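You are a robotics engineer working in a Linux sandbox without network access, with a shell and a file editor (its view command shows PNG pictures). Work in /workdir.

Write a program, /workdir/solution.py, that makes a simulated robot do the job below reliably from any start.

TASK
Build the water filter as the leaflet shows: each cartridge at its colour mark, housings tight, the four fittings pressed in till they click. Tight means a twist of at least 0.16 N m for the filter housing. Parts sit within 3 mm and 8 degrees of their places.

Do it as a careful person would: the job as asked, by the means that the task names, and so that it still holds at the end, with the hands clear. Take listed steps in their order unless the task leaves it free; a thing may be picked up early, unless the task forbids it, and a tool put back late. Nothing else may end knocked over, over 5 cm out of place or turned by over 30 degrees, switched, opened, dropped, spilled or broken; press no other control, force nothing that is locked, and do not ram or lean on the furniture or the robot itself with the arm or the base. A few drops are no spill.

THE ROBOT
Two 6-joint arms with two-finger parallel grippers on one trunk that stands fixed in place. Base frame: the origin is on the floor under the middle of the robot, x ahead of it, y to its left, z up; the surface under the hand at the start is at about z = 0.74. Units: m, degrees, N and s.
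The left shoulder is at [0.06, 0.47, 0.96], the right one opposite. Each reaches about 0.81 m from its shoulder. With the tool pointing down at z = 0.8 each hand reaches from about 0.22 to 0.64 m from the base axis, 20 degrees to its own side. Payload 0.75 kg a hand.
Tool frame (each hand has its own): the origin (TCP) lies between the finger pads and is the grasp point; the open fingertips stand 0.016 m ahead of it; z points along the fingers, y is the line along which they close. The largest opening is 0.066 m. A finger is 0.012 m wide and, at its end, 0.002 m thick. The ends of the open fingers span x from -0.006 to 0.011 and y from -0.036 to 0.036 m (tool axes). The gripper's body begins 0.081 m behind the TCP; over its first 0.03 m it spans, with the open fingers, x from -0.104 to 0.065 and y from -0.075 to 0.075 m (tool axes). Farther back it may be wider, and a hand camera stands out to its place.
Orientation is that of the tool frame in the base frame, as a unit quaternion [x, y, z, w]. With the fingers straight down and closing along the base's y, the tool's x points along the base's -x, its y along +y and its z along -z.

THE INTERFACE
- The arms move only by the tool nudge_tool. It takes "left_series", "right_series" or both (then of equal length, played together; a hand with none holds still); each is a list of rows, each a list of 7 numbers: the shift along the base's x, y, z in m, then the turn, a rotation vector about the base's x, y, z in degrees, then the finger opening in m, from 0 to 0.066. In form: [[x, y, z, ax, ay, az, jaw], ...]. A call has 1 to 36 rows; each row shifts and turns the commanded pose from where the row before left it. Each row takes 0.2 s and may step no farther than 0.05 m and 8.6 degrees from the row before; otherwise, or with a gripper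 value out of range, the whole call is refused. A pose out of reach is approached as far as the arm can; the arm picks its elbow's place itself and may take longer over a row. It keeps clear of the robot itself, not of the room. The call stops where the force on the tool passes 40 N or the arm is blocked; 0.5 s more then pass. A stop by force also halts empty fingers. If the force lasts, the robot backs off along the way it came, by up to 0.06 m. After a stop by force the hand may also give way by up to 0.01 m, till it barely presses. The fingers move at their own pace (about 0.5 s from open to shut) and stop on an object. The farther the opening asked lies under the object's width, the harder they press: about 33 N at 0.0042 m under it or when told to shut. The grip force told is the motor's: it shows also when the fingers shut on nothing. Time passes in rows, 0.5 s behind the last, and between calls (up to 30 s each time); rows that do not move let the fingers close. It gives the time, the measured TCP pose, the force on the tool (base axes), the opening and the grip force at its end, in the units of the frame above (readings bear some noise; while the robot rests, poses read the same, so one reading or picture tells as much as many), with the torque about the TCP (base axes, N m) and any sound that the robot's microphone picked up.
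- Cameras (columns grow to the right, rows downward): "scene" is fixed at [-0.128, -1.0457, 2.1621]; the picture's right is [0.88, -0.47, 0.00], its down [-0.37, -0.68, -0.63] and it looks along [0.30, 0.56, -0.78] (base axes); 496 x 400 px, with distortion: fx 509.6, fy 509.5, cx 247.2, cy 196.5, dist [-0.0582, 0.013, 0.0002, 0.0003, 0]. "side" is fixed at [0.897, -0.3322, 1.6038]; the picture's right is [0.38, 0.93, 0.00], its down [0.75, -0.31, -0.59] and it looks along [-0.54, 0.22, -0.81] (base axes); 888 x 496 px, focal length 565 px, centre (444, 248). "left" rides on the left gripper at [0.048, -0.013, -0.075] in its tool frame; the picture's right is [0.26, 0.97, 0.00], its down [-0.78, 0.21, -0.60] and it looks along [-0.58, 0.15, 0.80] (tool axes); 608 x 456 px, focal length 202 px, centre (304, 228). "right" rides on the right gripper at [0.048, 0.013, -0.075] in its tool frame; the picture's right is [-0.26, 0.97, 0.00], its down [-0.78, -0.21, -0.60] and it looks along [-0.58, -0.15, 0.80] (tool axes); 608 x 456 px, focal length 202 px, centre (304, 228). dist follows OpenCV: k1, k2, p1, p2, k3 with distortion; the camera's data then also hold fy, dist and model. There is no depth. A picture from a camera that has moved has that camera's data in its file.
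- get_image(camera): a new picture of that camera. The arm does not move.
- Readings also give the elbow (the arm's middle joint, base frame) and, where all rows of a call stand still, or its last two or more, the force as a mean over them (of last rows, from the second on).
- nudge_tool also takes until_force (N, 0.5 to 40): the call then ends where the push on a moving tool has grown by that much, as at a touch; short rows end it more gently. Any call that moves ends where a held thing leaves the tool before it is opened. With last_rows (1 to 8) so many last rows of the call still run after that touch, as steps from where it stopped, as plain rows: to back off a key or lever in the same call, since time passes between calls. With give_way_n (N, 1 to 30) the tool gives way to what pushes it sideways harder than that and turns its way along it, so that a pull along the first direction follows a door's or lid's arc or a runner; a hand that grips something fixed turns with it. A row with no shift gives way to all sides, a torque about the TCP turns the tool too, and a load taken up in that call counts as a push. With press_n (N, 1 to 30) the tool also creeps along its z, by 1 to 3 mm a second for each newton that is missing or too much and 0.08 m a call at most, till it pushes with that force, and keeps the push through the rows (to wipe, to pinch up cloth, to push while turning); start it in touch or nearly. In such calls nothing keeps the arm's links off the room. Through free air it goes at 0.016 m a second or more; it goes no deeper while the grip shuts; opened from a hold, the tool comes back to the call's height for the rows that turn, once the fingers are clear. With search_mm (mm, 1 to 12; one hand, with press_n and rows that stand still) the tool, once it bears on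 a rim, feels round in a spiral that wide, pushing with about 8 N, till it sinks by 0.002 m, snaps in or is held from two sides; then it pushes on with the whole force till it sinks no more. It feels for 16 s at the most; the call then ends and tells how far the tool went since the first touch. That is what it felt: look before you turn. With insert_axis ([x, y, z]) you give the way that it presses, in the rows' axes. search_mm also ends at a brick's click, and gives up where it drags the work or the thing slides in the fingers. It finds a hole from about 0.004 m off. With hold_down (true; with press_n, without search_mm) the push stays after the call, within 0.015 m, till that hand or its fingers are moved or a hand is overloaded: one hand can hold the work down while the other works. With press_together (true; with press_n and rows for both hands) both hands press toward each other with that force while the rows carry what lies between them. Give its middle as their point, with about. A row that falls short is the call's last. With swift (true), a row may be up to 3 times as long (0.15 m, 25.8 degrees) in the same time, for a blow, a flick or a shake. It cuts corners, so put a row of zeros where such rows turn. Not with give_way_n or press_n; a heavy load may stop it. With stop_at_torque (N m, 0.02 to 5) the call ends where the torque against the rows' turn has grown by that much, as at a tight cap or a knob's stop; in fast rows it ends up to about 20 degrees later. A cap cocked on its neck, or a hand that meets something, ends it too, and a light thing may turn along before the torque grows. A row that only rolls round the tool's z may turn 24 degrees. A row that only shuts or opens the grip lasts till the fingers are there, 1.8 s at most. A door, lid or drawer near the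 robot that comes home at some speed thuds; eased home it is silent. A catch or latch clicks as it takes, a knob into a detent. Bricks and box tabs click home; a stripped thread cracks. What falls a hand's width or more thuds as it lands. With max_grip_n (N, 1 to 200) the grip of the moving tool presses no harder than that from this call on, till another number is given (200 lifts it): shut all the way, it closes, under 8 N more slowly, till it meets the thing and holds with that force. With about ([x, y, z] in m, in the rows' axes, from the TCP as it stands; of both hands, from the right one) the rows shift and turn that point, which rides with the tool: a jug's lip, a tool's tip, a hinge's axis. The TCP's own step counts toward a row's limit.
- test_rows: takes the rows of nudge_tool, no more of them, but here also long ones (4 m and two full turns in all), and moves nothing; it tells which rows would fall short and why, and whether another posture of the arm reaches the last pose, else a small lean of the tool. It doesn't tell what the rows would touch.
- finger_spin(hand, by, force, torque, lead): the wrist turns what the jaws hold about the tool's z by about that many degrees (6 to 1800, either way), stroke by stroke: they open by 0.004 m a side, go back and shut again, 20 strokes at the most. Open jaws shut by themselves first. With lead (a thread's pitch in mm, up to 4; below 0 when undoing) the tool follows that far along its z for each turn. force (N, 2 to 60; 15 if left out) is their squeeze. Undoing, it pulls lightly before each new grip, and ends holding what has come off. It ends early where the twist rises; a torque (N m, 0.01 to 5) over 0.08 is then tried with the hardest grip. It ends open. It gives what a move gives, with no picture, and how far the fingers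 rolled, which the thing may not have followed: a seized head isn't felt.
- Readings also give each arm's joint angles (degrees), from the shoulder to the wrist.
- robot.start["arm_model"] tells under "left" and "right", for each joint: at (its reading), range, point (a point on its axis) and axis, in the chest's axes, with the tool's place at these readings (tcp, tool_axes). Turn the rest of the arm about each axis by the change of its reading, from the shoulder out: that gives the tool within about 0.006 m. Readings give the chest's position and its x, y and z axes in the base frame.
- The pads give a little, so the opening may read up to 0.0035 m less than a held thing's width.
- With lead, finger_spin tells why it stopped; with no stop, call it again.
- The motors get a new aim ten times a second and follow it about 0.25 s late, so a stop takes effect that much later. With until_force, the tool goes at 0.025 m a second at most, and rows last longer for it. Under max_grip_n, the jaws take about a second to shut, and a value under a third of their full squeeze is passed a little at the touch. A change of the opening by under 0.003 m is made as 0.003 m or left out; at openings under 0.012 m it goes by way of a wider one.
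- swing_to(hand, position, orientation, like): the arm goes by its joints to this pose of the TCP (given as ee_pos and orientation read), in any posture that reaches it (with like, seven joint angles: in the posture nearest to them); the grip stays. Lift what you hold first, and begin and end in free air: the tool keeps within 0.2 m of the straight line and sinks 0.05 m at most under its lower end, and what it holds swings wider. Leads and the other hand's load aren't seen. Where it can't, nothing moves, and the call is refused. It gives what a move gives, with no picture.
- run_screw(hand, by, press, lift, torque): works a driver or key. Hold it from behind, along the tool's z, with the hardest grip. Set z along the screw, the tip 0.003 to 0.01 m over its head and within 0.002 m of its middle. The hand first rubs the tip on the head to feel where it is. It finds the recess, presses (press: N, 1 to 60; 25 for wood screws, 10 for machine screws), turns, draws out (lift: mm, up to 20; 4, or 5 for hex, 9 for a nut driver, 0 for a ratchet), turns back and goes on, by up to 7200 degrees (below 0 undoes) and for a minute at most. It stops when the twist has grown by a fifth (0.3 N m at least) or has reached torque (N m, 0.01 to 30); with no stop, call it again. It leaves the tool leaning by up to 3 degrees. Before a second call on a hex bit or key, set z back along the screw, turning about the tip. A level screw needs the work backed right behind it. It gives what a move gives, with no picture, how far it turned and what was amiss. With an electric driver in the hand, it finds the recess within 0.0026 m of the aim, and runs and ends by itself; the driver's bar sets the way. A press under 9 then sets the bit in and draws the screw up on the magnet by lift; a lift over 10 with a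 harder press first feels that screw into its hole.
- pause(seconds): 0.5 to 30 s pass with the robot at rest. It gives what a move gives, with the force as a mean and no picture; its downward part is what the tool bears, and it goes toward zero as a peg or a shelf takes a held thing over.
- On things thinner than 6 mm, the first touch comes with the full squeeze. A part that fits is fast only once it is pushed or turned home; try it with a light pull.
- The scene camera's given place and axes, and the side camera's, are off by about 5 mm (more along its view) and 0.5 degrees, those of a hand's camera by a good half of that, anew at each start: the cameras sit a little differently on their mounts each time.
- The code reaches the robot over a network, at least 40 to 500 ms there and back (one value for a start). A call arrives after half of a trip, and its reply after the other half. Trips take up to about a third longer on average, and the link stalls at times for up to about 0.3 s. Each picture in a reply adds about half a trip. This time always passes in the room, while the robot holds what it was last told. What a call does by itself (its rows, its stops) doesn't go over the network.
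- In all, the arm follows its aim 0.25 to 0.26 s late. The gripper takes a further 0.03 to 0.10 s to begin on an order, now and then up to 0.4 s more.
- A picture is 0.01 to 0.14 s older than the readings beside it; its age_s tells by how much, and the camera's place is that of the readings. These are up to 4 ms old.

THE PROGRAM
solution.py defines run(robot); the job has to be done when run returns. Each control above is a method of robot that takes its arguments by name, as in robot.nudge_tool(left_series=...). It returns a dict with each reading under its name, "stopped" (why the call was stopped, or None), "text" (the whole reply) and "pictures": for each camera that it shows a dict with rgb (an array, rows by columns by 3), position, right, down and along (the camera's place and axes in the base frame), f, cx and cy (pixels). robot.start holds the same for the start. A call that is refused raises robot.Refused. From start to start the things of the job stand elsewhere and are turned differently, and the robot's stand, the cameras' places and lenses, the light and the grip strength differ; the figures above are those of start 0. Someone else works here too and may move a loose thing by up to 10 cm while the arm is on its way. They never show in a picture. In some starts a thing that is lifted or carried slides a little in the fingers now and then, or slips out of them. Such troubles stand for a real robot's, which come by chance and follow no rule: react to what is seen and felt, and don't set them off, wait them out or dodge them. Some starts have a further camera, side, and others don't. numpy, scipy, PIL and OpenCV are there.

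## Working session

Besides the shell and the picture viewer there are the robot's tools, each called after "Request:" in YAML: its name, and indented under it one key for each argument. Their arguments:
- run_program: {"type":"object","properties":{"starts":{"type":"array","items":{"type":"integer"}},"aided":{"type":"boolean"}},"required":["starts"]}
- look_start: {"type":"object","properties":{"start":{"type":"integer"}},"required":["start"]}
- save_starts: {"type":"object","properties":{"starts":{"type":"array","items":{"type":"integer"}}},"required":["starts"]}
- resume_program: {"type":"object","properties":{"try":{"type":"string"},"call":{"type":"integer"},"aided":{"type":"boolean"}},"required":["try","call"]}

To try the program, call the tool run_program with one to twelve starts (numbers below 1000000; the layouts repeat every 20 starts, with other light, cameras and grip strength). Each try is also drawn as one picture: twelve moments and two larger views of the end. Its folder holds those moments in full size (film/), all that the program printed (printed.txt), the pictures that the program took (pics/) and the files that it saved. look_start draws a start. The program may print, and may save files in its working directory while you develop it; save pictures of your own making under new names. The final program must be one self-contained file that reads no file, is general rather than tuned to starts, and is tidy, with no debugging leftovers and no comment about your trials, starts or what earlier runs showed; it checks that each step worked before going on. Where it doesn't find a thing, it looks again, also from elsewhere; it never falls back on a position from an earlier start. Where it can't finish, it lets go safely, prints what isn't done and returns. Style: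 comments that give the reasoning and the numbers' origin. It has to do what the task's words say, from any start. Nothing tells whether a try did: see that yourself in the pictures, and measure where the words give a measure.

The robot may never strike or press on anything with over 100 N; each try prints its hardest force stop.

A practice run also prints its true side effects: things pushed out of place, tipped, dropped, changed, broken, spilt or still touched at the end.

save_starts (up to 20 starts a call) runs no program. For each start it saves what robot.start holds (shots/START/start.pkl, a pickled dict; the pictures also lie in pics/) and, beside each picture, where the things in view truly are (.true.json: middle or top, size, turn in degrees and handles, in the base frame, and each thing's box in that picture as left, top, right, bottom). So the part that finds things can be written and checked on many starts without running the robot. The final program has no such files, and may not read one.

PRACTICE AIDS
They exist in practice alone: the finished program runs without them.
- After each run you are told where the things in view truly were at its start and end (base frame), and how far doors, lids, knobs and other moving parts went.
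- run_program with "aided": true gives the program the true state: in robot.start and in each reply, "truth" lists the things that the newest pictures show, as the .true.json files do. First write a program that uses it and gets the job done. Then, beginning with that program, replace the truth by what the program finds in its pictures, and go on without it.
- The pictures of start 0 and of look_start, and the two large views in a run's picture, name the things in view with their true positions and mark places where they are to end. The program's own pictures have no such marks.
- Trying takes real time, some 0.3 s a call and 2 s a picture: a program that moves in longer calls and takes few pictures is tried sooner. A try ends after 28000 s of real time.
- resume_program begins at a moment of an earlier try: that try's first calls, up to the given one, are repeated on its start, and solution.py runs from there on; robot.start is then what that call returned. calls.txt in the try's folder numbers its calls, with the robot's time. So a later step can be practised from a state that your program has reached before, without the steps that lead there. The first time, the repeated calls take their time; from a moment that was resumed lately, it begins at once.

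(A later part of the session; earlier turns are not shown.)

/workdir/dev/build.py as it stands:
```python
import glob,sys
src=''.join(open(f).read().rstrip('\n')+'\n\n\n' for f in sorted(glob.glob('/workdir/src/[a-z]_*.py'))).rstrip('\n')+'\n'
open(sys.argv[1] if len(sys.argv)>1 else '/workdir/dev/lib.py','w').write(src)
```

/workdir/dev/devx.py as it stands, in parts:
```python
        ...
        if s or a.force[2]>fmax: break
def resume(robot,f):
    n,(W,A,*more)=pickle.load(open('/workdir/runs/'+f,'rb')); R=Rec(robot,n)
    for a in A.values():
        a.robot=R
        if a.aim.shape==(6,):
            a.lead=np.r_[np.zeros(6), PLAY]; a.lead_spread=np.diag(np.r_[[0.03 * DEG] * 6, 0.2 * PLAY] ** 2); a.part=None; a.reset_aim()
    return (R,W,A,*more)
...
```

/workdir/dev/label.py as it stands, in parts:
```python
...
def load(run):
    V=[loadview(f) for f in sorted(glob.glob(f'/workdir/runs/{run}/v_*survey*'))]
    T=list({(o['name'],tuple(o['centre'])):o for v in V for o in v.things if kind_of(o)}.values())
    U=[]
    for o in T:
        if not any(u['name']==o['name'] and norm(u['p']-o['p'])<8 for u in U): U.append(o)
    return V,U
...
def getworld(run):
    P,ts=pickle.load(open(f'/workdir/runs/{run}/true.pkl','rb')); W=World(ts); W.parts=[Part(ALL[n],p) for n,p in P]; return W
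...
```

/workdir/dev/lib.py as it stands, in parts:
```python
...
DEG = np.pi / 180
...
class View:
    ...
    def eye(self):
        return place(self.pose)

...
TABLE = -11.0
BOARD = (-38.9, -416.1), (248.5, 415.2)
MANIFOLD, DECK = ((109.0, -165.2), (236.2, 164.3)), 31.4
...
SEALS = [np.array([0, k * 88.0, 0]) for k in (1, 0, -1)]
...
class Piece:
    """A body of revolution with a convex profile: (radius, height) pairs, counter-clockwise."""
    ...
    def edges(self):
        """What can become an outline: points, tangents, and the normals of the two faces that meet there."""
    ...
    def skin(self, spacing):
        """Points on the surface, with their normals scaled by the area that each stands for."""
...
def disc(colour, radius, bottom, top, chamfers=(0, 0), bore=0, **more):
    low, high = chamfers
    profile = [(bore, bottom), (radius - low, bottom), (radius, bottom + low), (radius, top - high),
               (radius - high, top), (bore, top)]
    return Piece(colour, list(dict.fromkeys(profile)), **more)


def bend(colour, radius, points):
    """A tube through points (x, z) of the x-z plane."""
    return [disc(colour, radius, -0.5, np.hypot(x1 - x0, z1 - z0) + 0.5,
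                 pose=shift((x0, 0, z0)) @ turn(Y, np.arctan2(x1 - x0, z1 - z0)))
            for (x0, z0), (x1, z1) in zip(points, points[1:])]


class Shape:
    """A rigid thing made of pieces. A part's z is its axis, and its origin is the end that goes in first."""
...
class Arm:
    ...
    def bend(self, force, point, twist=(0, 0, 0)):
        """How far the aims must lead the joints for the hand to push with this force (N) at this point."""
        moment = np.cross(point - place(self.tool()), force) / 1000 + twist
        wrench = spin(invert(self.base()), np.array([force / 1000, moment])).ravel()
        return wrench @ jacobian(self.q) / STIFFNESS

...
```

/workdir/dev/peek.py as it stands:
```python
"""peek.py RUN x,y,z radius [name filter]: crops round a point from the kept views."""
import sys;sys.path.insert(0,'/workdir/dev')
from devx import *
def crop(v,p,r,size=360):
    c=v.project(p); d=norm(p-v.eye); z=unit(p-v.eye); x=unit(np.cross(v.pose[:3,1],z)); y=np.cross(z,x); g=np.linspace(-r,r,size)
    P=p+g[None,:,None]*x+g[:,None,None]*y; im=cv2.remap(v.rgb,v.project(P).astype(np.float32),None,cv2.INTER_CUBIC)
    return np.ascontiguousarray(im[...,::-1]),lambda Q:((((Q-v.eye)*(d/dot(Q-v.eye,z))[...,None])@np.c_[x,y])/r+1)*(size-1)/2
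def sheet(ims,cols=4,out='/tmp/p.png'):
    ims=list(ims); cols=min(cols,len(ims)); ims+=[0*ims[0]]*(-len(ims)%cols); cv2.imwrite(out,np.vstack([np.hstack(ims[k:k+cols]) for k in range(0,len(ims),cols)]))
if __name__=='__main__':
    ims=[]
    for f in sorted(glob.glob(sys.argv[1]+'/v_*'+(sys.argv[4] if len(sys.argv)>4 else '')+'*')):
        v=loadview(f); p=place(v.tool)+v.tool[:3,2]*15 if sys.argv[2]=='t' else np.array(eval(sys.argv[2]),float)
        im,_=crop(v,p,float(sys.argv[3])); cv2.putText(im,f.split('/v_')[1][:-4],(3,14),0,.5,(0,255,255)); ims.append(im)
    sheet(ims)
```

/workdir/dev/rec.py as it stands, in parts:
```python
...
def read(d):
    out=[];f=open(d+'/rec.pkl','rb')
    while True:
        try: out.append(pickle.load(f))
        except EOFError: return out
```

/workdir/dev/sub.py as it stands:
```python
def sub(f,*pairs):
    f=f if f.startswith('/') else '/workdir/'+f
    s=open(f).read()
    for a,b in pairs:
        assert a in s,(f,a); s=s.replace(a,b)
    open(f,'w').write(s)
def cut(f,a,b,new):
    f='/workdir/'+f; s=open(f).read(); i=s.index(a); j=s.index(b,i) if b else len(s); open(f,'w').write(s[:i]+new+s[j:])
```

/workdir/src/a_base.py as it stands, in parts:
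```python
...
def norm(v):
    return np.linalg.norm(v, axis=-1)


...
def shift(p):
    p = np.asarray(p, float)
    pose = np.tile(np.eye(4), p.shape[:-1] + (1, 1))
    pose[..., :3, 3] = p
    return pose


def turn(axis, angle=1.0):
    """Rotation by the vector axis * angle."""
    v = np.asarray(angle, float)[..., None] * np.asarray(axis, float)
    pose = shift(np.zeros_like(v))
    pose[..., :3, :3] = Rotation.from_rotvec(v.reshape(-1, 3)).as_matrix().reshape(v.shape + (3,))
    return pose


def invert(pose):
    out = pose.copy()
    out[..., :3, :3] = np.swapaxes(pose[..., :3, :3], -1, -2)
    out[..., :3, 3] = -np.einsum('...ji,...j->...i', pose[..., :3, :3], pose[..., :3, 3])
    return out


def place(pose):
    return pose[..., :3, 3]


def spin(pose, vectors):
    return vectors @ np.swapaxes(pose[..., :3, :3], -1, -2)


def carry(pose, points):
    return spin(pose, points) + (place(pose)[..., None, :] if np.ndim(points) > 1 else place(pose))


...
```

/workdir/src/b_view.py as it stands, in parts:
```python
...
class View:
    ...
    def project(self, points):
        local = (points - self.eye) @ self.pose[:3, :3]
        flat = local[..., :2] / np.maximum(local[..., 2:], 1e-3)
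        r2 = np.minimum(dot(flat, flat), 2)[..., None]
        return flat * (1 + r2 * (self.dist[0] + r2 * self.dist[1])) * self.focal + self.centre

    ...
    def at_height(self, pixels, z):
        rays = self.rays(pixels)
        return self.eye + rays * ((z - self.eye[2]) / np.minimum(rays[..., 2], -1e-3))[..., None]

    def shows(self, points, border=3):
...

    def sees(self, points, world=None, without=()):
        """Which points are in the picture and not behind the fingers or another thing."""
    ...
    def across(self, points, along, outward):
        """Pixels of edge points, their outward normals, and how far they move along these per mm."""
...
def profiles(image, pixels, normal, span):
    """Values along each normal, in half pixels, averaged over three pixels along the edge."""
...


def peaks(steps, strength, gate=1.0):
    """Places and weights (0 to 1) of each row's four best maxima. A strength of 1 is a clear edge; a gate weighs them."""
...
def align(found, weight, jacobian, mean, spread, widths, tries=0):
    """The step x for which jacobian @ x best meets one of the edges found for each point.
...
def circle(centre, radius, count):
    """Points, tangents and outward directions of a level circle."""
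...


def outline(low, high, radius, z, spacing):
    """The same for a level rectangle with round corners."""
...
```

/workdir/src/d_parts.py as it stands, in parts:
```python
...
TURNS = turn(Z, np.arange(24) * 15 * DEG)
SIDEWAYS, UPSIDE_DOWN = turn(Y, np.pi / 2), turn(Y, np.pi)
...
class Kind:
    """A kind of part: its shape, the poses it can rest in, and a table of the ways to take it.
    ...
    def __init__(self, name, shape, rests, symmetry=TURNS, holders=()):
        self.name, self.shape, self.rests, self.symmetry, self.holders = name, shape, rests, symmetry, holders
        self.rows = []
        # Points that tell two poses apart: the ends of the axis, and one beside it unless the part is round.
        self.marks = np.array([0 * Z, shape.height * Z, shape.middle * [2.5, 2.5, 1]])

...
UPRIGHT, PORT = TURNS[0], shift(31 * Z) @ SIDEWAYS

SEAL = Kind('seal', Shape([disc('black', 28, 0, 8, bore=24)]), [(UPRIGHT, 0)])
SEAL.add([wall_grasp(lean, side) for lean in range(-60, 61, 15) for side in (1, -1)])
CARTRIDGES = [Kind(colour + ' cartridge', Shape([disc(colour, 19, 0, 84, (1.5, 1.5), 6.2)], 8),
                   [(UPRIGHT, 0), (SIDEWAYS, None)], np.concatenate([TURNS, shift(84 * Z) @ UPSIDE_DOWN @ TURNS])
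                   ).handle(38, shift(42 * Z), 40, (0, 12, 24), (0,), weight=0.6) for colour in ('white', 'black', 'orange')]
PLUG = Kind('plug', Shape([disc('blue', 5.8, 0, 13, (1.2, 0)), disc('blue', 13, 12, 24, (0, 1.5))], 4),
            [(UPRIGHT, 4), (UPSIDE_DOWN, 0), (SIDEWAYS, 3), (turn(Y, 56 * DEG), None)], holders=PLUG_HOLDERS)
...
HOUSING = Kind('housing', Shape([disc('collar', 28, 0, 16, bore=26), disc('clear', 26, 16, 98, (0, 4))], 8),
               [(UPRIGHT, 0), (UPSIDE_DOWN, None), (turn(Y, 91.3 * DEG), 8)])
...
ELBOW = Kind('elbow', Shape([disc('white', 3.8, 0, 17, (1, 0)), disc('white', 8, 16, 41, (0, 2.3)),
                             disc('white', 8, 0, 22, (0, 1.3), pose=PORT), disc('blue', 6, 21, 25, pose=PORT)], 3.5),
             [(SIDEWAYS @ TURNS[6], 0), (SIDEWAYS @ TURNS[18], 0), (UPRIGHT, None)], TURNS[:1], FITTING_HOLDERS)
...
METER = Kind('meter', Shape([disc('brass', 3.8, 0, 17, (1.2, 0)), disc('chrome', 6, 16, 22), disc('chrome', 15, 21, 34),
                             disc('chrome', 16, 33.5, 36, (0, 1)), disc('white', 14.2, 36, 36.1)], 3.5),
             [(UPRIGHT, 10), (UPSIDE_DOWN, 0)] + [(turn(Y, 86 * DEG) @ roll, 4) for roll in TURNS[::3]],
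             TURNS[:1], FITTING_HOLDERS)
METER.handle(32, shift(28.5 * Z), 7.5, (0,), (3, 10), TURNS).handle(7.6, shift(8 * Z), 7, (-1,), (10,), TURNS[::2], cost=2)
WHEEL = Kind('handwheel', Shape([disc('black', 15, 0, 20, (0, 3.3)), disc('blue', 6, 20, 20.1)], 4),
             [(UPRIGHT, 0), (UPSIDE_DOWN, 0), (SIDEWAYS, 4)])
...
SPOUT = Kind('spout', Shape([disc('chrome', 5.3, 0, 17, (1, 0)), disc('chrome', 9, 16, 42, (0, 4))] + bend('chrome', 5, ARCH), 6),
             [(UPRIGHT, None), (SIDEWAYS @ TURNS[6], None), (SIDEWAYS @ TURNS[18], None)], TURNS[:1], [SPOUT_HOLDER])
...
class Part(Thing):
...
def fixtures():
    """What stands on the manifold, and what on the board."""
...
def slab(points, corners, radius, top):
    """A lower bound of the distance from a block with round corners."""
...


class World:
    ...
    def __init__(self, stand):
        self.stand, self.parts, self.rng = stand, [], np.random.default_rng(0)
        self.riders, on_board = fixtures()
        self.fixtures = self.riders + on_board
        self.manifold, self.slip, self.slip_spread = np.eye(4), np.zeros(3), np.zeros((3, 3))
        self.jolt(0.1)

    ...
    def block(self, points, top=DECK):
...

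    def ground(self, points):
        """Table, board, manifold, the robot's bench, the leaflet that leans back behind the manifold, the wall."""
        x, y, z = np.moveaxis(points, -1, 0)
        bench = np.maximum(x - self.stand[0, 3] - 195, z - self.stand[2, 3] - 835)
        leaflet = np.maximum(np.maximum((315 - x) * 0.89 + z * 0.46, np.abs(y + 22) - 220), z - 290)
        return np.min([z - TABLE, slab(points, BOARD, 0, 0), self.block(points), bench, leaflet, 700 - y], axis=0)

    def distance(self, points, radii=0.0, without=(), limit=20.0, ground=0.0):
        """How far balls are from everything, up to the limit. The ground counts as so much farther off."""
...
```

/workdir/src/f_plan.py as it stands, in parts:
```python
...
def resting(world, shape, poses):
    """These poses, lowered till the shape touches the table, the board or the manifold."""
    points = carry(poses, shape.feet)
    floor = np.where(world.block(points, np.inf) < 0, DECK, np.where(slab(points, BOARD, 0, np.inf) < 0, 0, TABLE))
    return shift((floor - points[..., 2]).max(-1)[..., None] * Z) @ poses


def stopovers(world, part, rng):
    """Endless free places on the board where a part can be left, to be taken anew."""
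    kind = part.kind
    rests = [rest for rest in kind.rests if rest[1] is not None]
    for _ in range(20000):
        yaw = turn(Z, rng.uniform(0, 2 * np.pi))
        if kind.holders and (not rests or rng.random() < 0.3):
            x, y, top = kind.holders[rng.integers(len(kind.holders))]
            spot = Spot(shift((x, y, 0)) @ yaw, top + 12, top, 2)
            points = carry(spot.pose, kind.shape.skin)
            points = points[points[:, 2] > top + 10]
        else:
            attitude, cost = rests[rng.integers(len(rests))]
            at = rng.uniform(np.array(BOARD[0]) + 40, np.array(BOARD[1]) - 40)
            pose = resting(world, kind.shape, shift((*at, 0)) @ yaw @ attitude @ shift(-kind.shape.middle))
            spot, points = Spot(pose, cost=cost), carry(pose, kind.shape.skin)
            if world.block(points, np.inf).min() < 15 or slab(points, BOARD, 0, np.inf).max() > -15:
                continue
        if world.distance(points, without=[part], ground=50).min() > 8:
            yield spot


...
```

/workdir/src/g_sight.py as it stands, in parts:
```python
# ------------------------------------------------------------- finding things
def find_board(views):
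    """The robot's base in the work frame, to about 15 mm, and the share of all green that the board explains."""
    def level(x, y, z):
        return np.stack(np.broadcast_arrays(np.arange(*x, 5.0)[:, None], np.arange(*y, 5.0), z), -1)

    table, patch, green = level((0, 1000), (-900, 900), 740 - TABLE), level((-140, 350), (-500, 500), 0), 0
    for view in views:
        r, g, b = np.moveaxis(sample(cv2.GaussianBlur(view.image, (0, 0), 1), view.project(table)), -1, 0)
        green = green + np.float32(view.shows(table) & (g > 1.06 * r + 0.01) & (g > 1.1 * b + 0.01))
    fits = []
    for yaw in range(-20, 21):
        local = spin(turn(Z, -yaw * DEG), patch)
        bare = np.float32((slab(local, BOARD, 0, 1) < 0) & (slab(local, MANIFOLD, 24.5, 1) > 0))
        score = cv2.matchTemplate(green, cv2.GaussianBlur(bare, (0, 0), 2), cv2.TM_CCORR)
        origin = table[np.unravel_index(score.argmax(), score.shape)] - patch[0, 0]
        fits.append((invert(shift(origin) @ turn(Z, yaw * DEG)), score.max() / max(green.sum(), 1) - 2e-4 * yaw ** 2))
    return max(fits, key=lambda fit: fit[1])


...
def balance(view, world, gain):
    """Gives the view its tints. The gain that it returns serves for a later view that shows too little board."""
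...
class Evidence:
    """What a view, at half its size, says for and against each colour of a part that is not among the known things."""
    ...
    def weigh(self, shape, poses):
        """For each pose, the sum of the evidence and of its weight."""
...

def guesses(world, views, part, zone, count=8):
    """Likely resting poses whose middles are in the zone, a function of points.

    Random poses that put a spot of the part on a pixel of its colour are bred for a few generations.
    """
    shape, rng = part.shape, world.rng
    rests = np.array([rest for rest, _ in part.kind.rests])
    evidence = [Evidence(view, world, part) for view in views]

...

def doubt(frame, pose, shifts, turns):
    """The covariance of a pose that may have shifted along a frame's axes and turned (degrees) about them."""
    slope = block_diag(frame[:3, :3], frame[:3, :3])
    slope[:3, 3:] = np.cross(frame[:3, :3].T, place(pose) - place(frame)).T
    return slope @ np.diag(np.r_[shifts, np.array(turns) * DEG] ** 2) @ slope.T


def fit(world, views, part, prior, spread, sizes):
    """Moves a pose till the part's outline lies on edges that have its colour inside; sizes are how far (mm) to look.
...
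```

```bash
cd /workdir && python3 - <<'E'
import sys; sys.path.insert(0,'dev')
from sub import *
cut('src/g_sight.py','def guesses(','def doubt(','''def colour_score(evidence, shape, poses):
    total, middles = np.zeros((2, len(poses))), carry(poses, shape.middle)
    for one in evidence:
        near = one.view.shows(middles, -30) & (norm(middles - one.view.eye) < SIGHT)
        total[:, near] += one.weigh(shape, poses[near])
    return total[0] / (total[1] + 0.25)


def guesses(world, evidence, kind, zone):
    """Likely resting poses in the zone: random ones that put a spot of the part on a pixel of its colour, then bred."""
    shape, rng, rests = kind.shape, world.rng, np.array([rest for rest, _ in kind.rests])

    def best(poses, count):
        scores = colour_score(evidence, shape, poses) - 9 * ~zone(carry(poses, shape.middle))
        marks, kept = carry(poses, kind.marks), []
        while len(kept) < count and scores.max(initial=-1) > -0.3:
            kept.append(scores.argmax())
            twins = carry(poses[kept[-1]] @ kind.symmetry[::24], kind.marks)
            scores[norm(marks[:, None] - twins).max(2).min(1) < 10] = -9
        return poses[kept]

    poses = np.zeros((0, 4, 4))
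    for one in evidence:
        for colour, pro in zip(one.colours, np.moveaxis(one.pro, 2, 0)):
            chance = np.float64(pro ** 2 * (pro > 0.3) * zone(one.ground, 100) * (norm(one.ground - one.view.eye) < SIGHT)).ravel()
            count = int(min(3 * chance.sum(), 6000 / len(evidence) ** 0.5 / len(one.colours)))
            if count:
                pixels = 2.0 * np.c_[np.unravel_index(rng.choice(len(chance), count, p=chance / chance.sum()), pro.shape)[::-1]]
                attitude = turn(Z, rng.uniform(0, 2 * np.pi, count)) @ rests[rng.integers(len(rests), size=count)]
                spots = spin(attitude, rng.choice(shape.skin[shape.colours == colour], (count, 1)))[:, 0]
                heights = spots[:, 2] - (attitude[:, 2, :3] @ shape.feet.T).min(1)
                heights += world.floor(one.view.at_height(pixels, heights))
                poses = np.r_[poses, shift(one.view.at_height(pixels, heights) - spots) @ attitude]
    for count, size in ((60, 6), (30, 4), (16, 2.5), (12, 1.5)):
        poses = np.repeat(best(poses, count), 25, axis=0)
        if not len(poses):
            return poses
        steps = size * rng.standard_normal((len(poses), 3)) * (np.arange(len(poses)) % 25 > 0)[:, None]
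        middles = carry(poses, shape.middle)
        poses = resting(world, shape, shift(middles + steps * [1, 1, 0]) @ turn(Z, steps[:, 2] * 2.5 * DEG) @ shift(-middles) @ poses)
    return best(poses, 10)


''')
s=open('src/g_sight.py').read()
s+='''

def find(world, views, part, zone, hints=()):
    """Where a part rests, as (quality, pose, covariance). Quality adds up its outline's fit and its colours'."""
    shape, evidence, results = part.shape, [Evidence(view, world, part) for view in views], []
    for guess in chain(hints, guesses(world, evidence, part.kind, zone)):
        middle = carry(guess, shape.middle)
        near = sorted((view for view in views if view.sees(middle[None])[0]), key=lambda view: norm(view.eye - middle))[:5]
        # Mostly a part lies flat, which pins its height and tilt; it may also lean, as on the board's edge.
        for lean, handicap in ((0.2, 0), (6, 0.07)):
            share, pose, spread = fit(world, near, part, guess, doubt(shift(middle), guess, (3, 3, lean / 2), (lean, lean, 8)), (6, 2.5, 1.2))
            overlap = -world.distance(carry(pose, shape.skin), without=[part, *world.stands], limit=0).min()
            quality = share + colour_score(evidence, shape, pose[None])[0] - handicap - 0.1 * max(overlap - 2.5, 0)
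            results.append((quality, pose, spread))
    return sorted(results, key=lambda result: -result[0])
'''
s=s.replace("def find_board(views):","SIGHT = 520.0                                                          # a hand camera's useful range\n\n\ndef find_board(views):")
open('src/g_sight.py','w').write(s)
sub('src/d_parts.py',("""        self.riders, on_board = fixtures()
        self.fixtures = self.riders + on_board
""","""        self.riders, self.stands = fixtures()
        self.fixtures = self.riders + self.stands
"""),
("    def ground(self, points):",'''    def floor(self, points):
        """The height of what lies under points: table, board, a seal's pedestal or the manifold."""
        pedestal = np.min([norm((points - at)[..., :2]) for at in SEALS], axis=0) < 26
        return np.select([self.block(points, np.inf) < 0, pedestal, slab(points, BOARD, 0, np.inf) < 0], [DECK, 10, 0], TABLE)

    def ground(self, points):'''),
("[(UPRIGHT, 10), (UPSIDE_DOWN, 0)] + [(turn(Y, 86 * DEG) @ roll, 4) for roll in TURNS[::3]],\n             TURNS[:1]","[(UPRIGHT, 10), (UPSIDE_DOWN, 0), (turn(Y, 86 * DEG), 4)], TURNS[:1]"),
("        self.marks = np.array(","        self.round = norm(shape.middle[:2]) < 1\n        self.marks = np.array("),
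("SEAL = Kind('seal', Shape([disc('black', 28, 0, 8, bore=24)]), [(UPRIGHT, 0)])","SEAL = Kind('seal', Shape([disc('black', 28, 0, 8, bore=24)]), [(UPRIGHT, 0)])"))
cut('src/f_plan.py','    """These poses, lowered','\n\ndef stopovers','''    """These poses, lowered till the shape touches the floor."""
    points = carry(poses, shape.feet)
    return shift((world.floor(points) - points[..., 2]).max(-1)[..., None] * Z) @ poses
''')
sub('src/f_plan.py',("yaw @ attitude @ shift(-kind.shape.middle))","yaw @ attitude @ rng.choice(TURNS[:24 if kind.round else 1])\n                           @ shift(-kind.shape.middle))"))
E
python3 dev/build.py && cat > dev/dettest.py <<'E'
from label import *
RUNS=['013_start%d'%k for k in range(10)]+['026_start%d'%k for k in range(10,20)]
def prep(run):
    W=getworld(run); V,_=load(run); P=W.parts; W.parts=[]; g=np.ones(3)
    for v in V: g=balance(v,W,g)
    return W,V,P
def zone(p,margin=0): return (p[...,0]>-80-margin)&(p[...,0]<400+margin)&(abs(p[...,1])<560+margin)
def gap(k,a,b): return norm(carry(a@k.symmetry[::24],k.marks)-carry(b,k.marks)).max(1).min()
ORDER=((CARTRIDGES[2],1),(PLUG,3),(HOUSING,3),(CARTRIDGES[1],1),(SEAL,3),(CARTRIDGES[0],1),(WHEEL,1),(ELBOW,1),(METER,1),(SPOUT,1))
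if __name__=='__main__':
  for run in [RUNS[int(k)] for k in sys.argv[1:]]:
    W,V,P=prep(run); out=[]; t=time.time()
    for k,n in ORDER:
        out.append(k.name[:3])
        for i in range(n):
            part=Part(k,np.eye(4)); F=find(W,V,part,zone); T=[p for p in P if p.kind is k]
            if not F: out.append('NONE'); continue
            q,part.pose,_=F[0]; g=min(gap(k,part.pose,p.pose) for p in T); W.parts.append(part)
            wrong=max([f[0] for f in F if min(gap(k,f[1],p.pose) for p in T)>6],default=0)
            out.append('%.2f%s%s'%(q,'(%.2f)'%wrong if wrong>q-.25 else '','!%.0f'%g if g>2 else ''))
    print(run[9:],'%.0fs'%(time.time()-t),' '.join(out),flush=True); pickle.dump([(p.kind.name,p.pose) for p in W.parts],open('/workdir/runs/%s/det.pkl'%run,'wb'))
E
cd dev; cat > par <<'E'
#!/bin/sh
# par script.py a b c ... : splits the arguments over two processes
s=$1; shift; A=""; B=""; i=0
for x in "$@"; do if [ $((i%2)) = 0 ]; then A="$A $x"; else B="$B $x"; fi; i=$((i+1)); done
export OMP_NUM_THREADS=1 OPENBLAS_NUM_THREADS=1
cd /workdir/dev; python3 $s $A > /tmp/parA 2>&1 & python3 $s $B > /tmp/parB 2>&1; wait; cat /tmp/parA /tmp/parB
E
time sh par dettest.py 0 1 2 3 6 14 15 16 17 18
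```

```text
Traceback (most recent call last):
  File "/workdir/dev/dettest.py", line 16, in <module>
    part=Part(k,np.eye(4)); F=find(W,V,part,zone); T=[p for p in P if p.kind is k]
                              ~~~~^^^^^^^^^^^^^^^
  File "/workdir/dev/devx.py", line 71, in find
    c=[(carry(stand,np.array(o['centre'])*1000),o) for o in things(src or R.last) if name in o['name']]
                                                                          ^^^^^^
AttributeError: 'World' object has no attribute 'last'
Traceback (most recent call last):
  File "/workdir/dev/dettest.py", line 16, in <module>
    part=Part(k,np.eye(4)); F=find(W,V,part,zone); T=[p for p in P if p.kind is k]
                              ~~~~^^^^^^^^^^^^^^^
  File "/workdir/dev/devx.py", line 71, in find
    c=[(carry(stand,np.array(o['centre'])*1000),o) for o in things(src or R.last) if name in o['name']]
                                                                          ^^^^^^
AttributeError: 'World' object has no attribute 'last'
real	0m2.334s
user	0m3.971s
sys	0m0.460s
```

```bash
cd /workdir/dev && python3 - <<'E'
from sub import *
s=open('devx.py').read(); s=s[:s.index('def find(')]+s[s.index('def resume('):]; open('devx.py','w').write(s)
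E
time sh par dettest.py 0 1 2 3 6 14 15 16 17 18
```

```text
0 48s ora 1.29 plu 1.52(1.28) 1.42(1.30) 1.28(1.12) hou 1.08 1.05(0.87) 1.04 bla 1.21 sea 1.02 0.87 0.51 whi 1.17 han 1.12 elb 1.20 met 0.77 spo 0.65(0.57)!4
2 47s ora 1.52 plu 1.32(1.25) 1.32(1.23) 0.98(0.82) hou 0.96 0.86(0.63) 0.82 bla 1.24 sea 0.97 0.85 0.66 whi 1.33 han 1.03(0.79) elb 1.19 met 0.82 spo 0.74(0.61)!4
6 49s ora 1.54 plu 1.44(1.25) 1.39(1.30) 1.41(1.26) hou 1.00 0.87(0.67) 0.75!2 bla 1.35 sea 0.91 0.86 0.72 whi 1.40 han 0.84(0.60) elb 1.27!2 met 0.90 spo 0.70(0.56)!4
15 49s ora 1.52 plu 1.46(1.36) 1.39(1.28) 0.85(0.64) hou 0.96 0.91 0.84(0.64) bla 1.23 sea 0.80 0.67 0.57 whi 1.34 han 1.01 elb 1.17 met 0.63(0.63)!27 spo 0.47(0.47)!703
17 47s ora 1.49 plu 1.14(1.14)!15 1.06(0.85) 0.92(0.77) hou 1.04 0.99 0.89 bla 1.10!2 sea 0.89 0.79 0.70 whi 1.27 han 1.17 elb 0.80(0.80)!36 met 0.87(0.79) spo 0.67(0.58)!4
1 50s ora 1.53 plu 1.27(1.09) 1.10(1.02) 0.77(0.57) hou 0.94!2 0.93 0.81 bla 1.27 sea 0.93 0.84 0.70 whi 1.26 han 1.17 elb 1.13!4 met 0.80(0.61) spo 0.56(0.56)!509
3 46s ora 1.30 plu 1.47 1.43(1.34) 1.29(1.19) hou 1.10!2 0.92 0.10(0.00) bla 1.36 sea 0.98 0.83 0.79 whi 1.22 han 1.09 elb 1.14 met 0.77 spo 0.43(0.43)!350
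14 48s ora 1.51 plu 1.52(1.33) 1.37(1.28) 1.03(1.01) hou 0.96 0.94 0.85 bla 1.11!2 sea 0.82 0.80 0.67 whi 1.29 han 1.18 elb 1.15 met 0.85 spo 0.77(0.66)!4
16 46s ora 1.44 plu 1.38(1.27) 1.44(1.27) 0.74 hou 1.04(0.80) 0.99 0.89(0.72) bla 1.31 sea 0.92 0.75 -0.18(-0.18)!383 whi 1.29 han 1.27 elb 1.10(1.02)!4 met 0.74 spo 0.74!2
18 58s ora 1.52 plu 1.41(1.33) 1.15(1.01) 1.01(1.01)!15 hou 1.03 0.98 0.95(0.73) bla 1.30 sea 0.73 0.85 0.80 whi 1.18 han 1.13 elb 0.55(0.55)!268 met 0.61(0.61)!451 spo 0.59(0.59)!264
real	4m11.099s
user	7m59.627s
sys	0m6.478s
```

```bash
cd /workdir/dev && cat > detshow.py <<'E'
from dettest import *
from peek import crop,sheet
def draw(v,c,r,items,size=240):
    im,pr=crop(v,c,r,size)
    for sh,pose,col in items:
        o=carry(pose,sh.outline(carry(invert(pose),v.eye))[0]); px=pr(o).round().astype(int); ok=((px>=0)&(px<size)).all(1); im[px[ok,1],px[ok,0]]=col
    return im
if __name__=='__main__':
  ims=[]
  for arg in sys.argv[1:]:
    i,name=arg.split(':'); run=RUNS[int(i)]; W=getworld(run); V,_=load(run); D=[Part(ALL[n],p) for n,p in pickle.load(open('/workdir/runs/%s/det.pkl'%run,'rb')) if name in n]
    T=[p for p in W.parts if name in p.kind.name]; k=T[0].kind
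    t=max(T,key=lambda t:min(gap(k,d.pose,t.pose) for d in D)); d=max(D,key=lambda d:min(gap(k,d.pose,t.pose) for t in T))
    for c,n in ((t.middle,6),) if norm(t.middle-d.middle)<40 else ((t.middle,4),(d.middle,2)):
        near=sorted([v for v in V if v.sees(c[None])[0]],key=lambda v:norm(v.eye-c))[:n]
        row=[draw(v,c,k.shape.radius*1.3+10,[(k.shape,t.pose,(0,255,255)),(k.shape,d.pose,(0,0,255))]) for v in near]; row+=[np.zeros((240,240,3),np.uint8)]*(n-len(row))
        cv2.putText(row[0],arg,(3,12),0,.45,(255,255,0)); ims+=row
  sheet(ims,6)
E
python3 detshow.py 17:plug 18:plug 15:meter 17:elbow 18:elbow 16:seal
```

```text
(no output)
```

View /tmp/p.png

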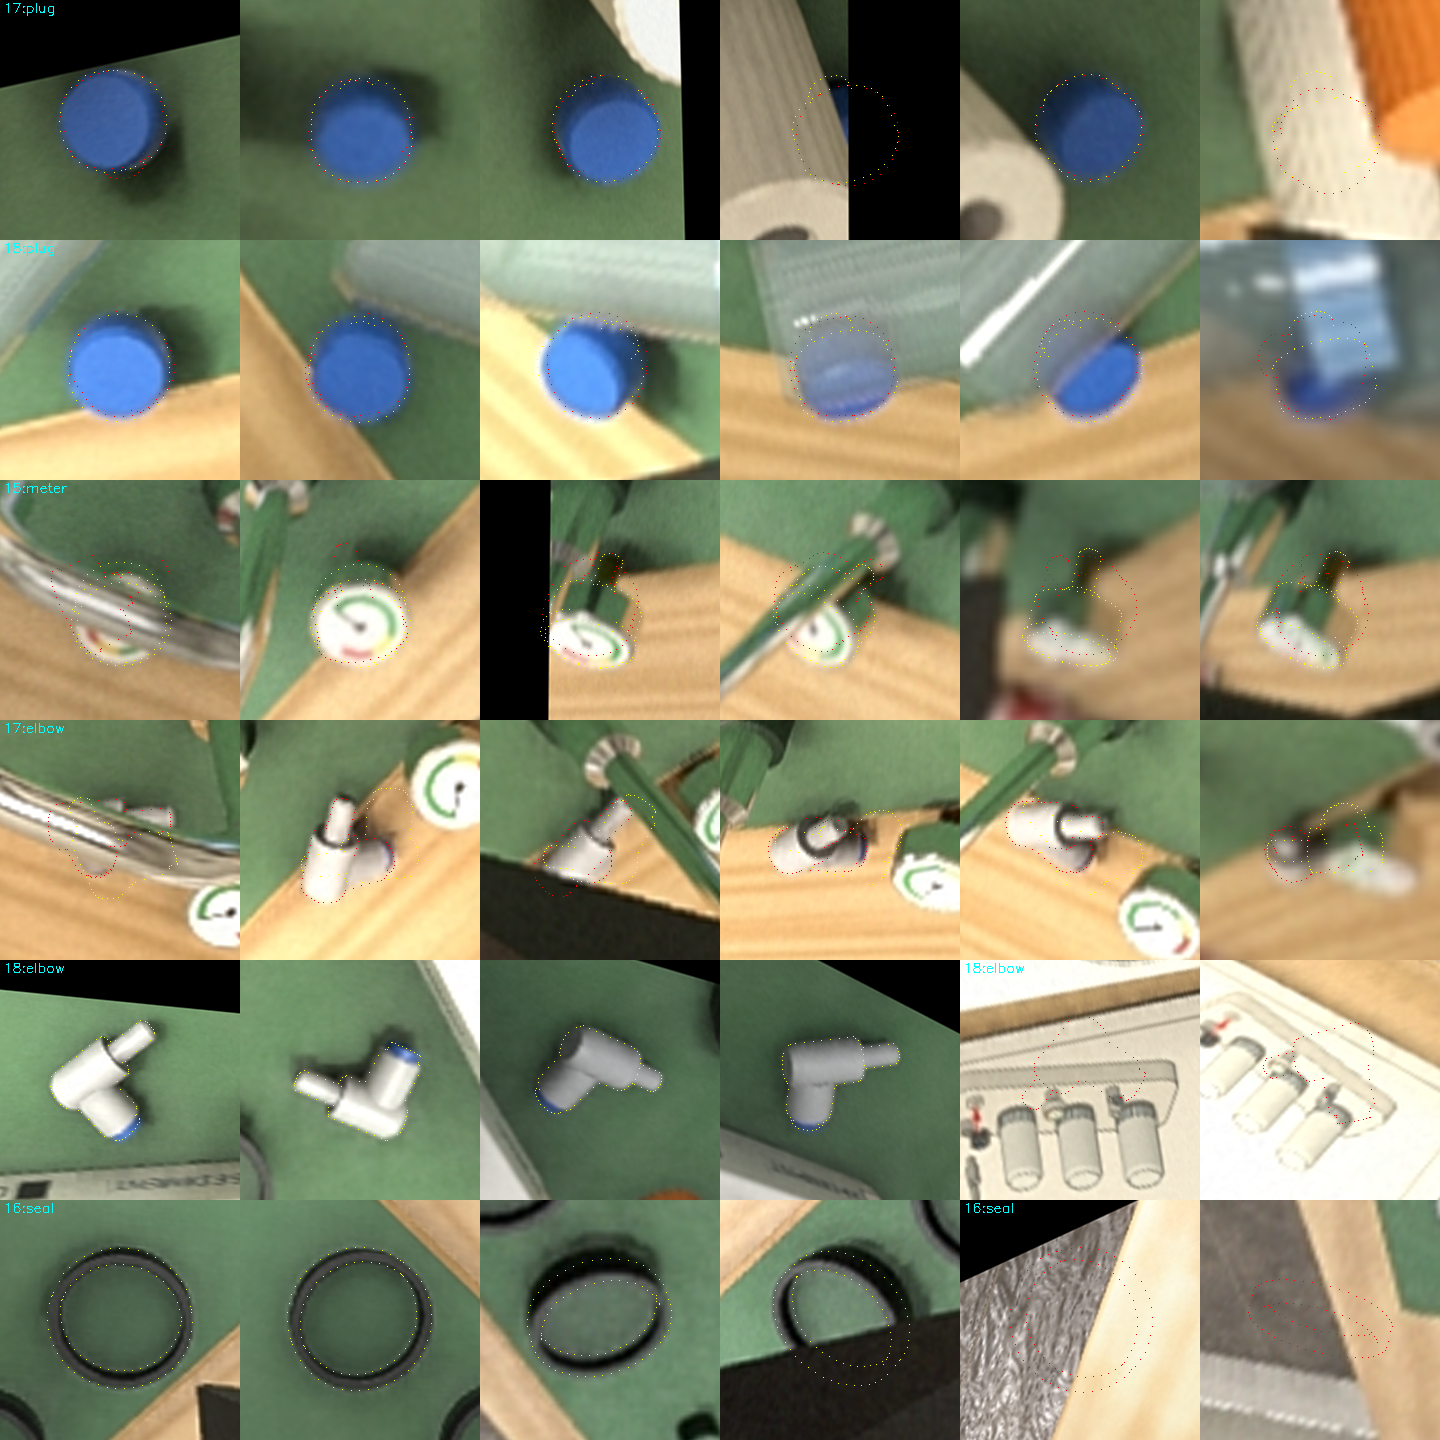

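```bash
cd /workdir/dev && cat > leaf.py <<'E'
from dettest import *
from peek import sheet
from scipy.optimize import minimize
def quad(p):
    x0,y0,y1,lean,L=p; u=np.array([np.sin(lean*DEG),0,np.cos(lean*DEG)]); a=np.array([x0,y0,TABLE]); b=np.array([x0,y1,TABLE]); return a,b,b+L*u,a+L*u,u
def pts(p):
    a,b,c,d,u=quad(p); s=np.linspace(.03,.97,30)[:,None]
    return np.vstack([a+(b-a)*s,b+(c-b)*s,a+(d-a)*s,d+(c-d)*s]),np.repeat([Y,u,u,Y],30,0),np.repeat([-u,Y,-Y,u],30,0)
ims=[]
for i in (0,3,14,17):
    W,V,P=prep(RUNS[i]); W.parts=P; p=np.array([330,-235,195,27,300.])
    for span,wd in ((25,(8,5,3)),(10,(4,2)),(5,(2,1))):
        R=[];Q,al,out=pts(p); D=[(pts(p+e*.01)[0]-Q)/.01 for e in np.eye(5)]
        for v in V:
            ok=v.sees(Q)&((Q-v.eye)@v.pose[:3,2]>50)
            if ok.sum()<5: continue
            pix,n,g=v.across(Q[ok],al[ok],out[ok]); st_,c=profiles(v.tints,pix,n,span)
            R.append((*peaks(st_,-2*gaussian_filter1d(c[...,1]-c[...,0],1.5,axis=1,order=1)/.06),np.array([dot(g,d[ok]) for d in D]).T))
        s,x,I,m=align(*map(np.concatenate,zip(*R)),np.zeros(5),np.diag([10,10,10,3,15.])**2,wd,500); p=p+x
    print(i,p,m.mean())
    for v in (V[4],V[3],V[12]):
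        im=v.rgb[...,::-1].copy(); Q=pts(p)[0]; Q=Q[v.sees(Q)]
        for q in v.project(Q): cv2.circle(im,tuple(q.round().astype(int).tolist()),1,(0,0,255),-1)
        ims.append(cv2.resize(im,(480,360),interpolation=cv2.INTER_AREA))
sheet(ims[3:9],3)
# spout
def spout(p):
    R,top,end,r,w,rb,hb,rc,hc=p; an=np.linspace(0,90,5)*DEG
    arch=[(0,38)]+[(R-R*np.cos(a),top-R+R*np.sin(a)) for a in an]+[(w-R+R*np.sin(a),top-R+R*np.cos(a)) for a in an[(w-2*R<1)*1:]]+[(w,end)]
    return Shape([disc('chrome',5.3,0,17,(1,0)),Piece('chrome',[(0,16),(rb,16),(rb,hb),(rc,hc),(0,hc)])]+bend('chrome',r,arch),30)
p=np.array([29,140.1,106.1,5.1,63,9,37.6,5.5,42.2]); G=[]
for i in (14,12,4,19,0,10):
    W,V,P=prep(RUNS[i]); W.parts=P; sp=[q for q in P if q.kind is SPOUT][0]; G.append((W,sorted([v for v in V if v.sees(sp.middle[None])[0]],key=lambda v:norm(v.eye-sp.middle))[:5],sp))
from scipy.spatial import cKDTree
for it in range(5):
    S=spout(p); E=[]
    for e in np.eye(len(p)):
        S2=spout(p+e*1e-4); E.append((S2.edges[0]-S.edges[0])/1e-4 if S2.edges[0].shape==S.edges[0].shape else 0*S.edges[0])
    rows=[]
    for gi,(W,V,sp) in enumerate(G):
        sp.shape=S; m,sp.pose,_=fit(W,V,sp,sp.pose,doubt(sp.pose,sp.pose,[1,1,.3],[1,1,2]),(4,2,1.2))
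        for v in V:
            o,al,out,col=S.outline(carry(invert(sp.pose),v.eye)); Pw=carry(sp.pose,o); ok=v.sees(Pw,W,[sp])
            if ok.sum()<5: continue
            idx=cKDTree(S.edges[0]).query(o[ok])[1]; pix,n,g=v.across(Pw[ok],spin(sp.pose,al[ok]),spin(sp.pose,out[ok])); st_,c=profiles(v.image,pix,n,5)
            J=np.zeros((ok.sum(),len(p)+6*len(G))); J[:,:len(p)]=np.array([dot(g,spin(sp.pose,e[idx])) for e in E]).T; J[:,len(p)+6*gi:len(p)+6*gi+6]=np.c_[g,np.cross(Pw[ok]-place(sp.pose),g)]
            rows.append((*peaks(st_,norm(2*gaussian_filter1d(np.sqrt(c),1.5,axis=1,order=1))/.04),J))
    s,x,I,m=align(*map(np.concatenate,zip(*rows)),np.zeros(J.shape[1]),np.diag(np.r_[[1.]*len(p),np.tile([1,1,.1,.02,.02,.03],len(G))]**2),(2,1)); p=p+x[:len(p)]
    print(p,m.mean(),[ (place(sp.pose).round(1).tolist(),round(np.arccos(sp.pose[2,2])/DEG,1)) for W,V,sp in G[:3]])
E
python3 leaf.py
```

```text
0 [ 335.55 -237.43  196.78   30.46  306.25] 0.4707634524981889
3 [ 330.97 -236.07  186.31   28.52  301.39] 0.5448008005159166
14 [ 319.38 -207.86  214.95   28.66  301.67] 0.545295358025937
17 [ 340.58 -229.57  193.58   28.92  301.9 ] 0.7043976803731357
[ 29.   140.36 106.1    4.2   63.43   9.12  37.28   5.42  42.27] 0.5560230993172055 [([189.5, -305.2, -0.6], np.float64(3.8)), ([189.7, -305.5, -0.3], np.float64(3.5)), ([189.9, -304.6, 0.0], np.float64(4.0))]
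[ 28.23 140.55 105.94   3.89  62.86   9.26  36.55   5.83  42.7 ] 0.542065496173561 [([189.1, -305.6, -1.0], np.float64(3.5)), ([189.4, -305.9, -0.8], np.float64(3.3)), ([189.3, -304.8, -0.1], np.float64(3.9))]
[ 27.75 140.71 106.15   3.66  62.61   9.41  34.91   6.05  42.79] 0.5420103448176841 [([188.6, -305.6, -1.0], np.float64(3.9)), ([188.7, -306.2, -1.0], np.float64(3.6)), ([189.5, -305.1, -0.3], np.float64(3.8))]
[ 27.57 140.87 106.32   3.51  62.49   9.47  32.78   6.45  42.62] 0.5432216181645859 [([188.3, -305.7, -1.1], np.float64(4.1)), ([188.2, -306.5, -1.2], np.float64(3.6)), ([189.5, -305.5, -0.5], np.float64(3.7))]
[ 27.93 141.19 106.71   3.44  62.48   9.55  29.64   6.68  42.22] 0.5432656430531044 [([187.1, -305.2, -1.1], np.float64(4.7)), ([187.6, -306.4, -1.5], np.float64(3.9)), ([189.8, -306.0, -0.8], np.float64(3.6))]
```

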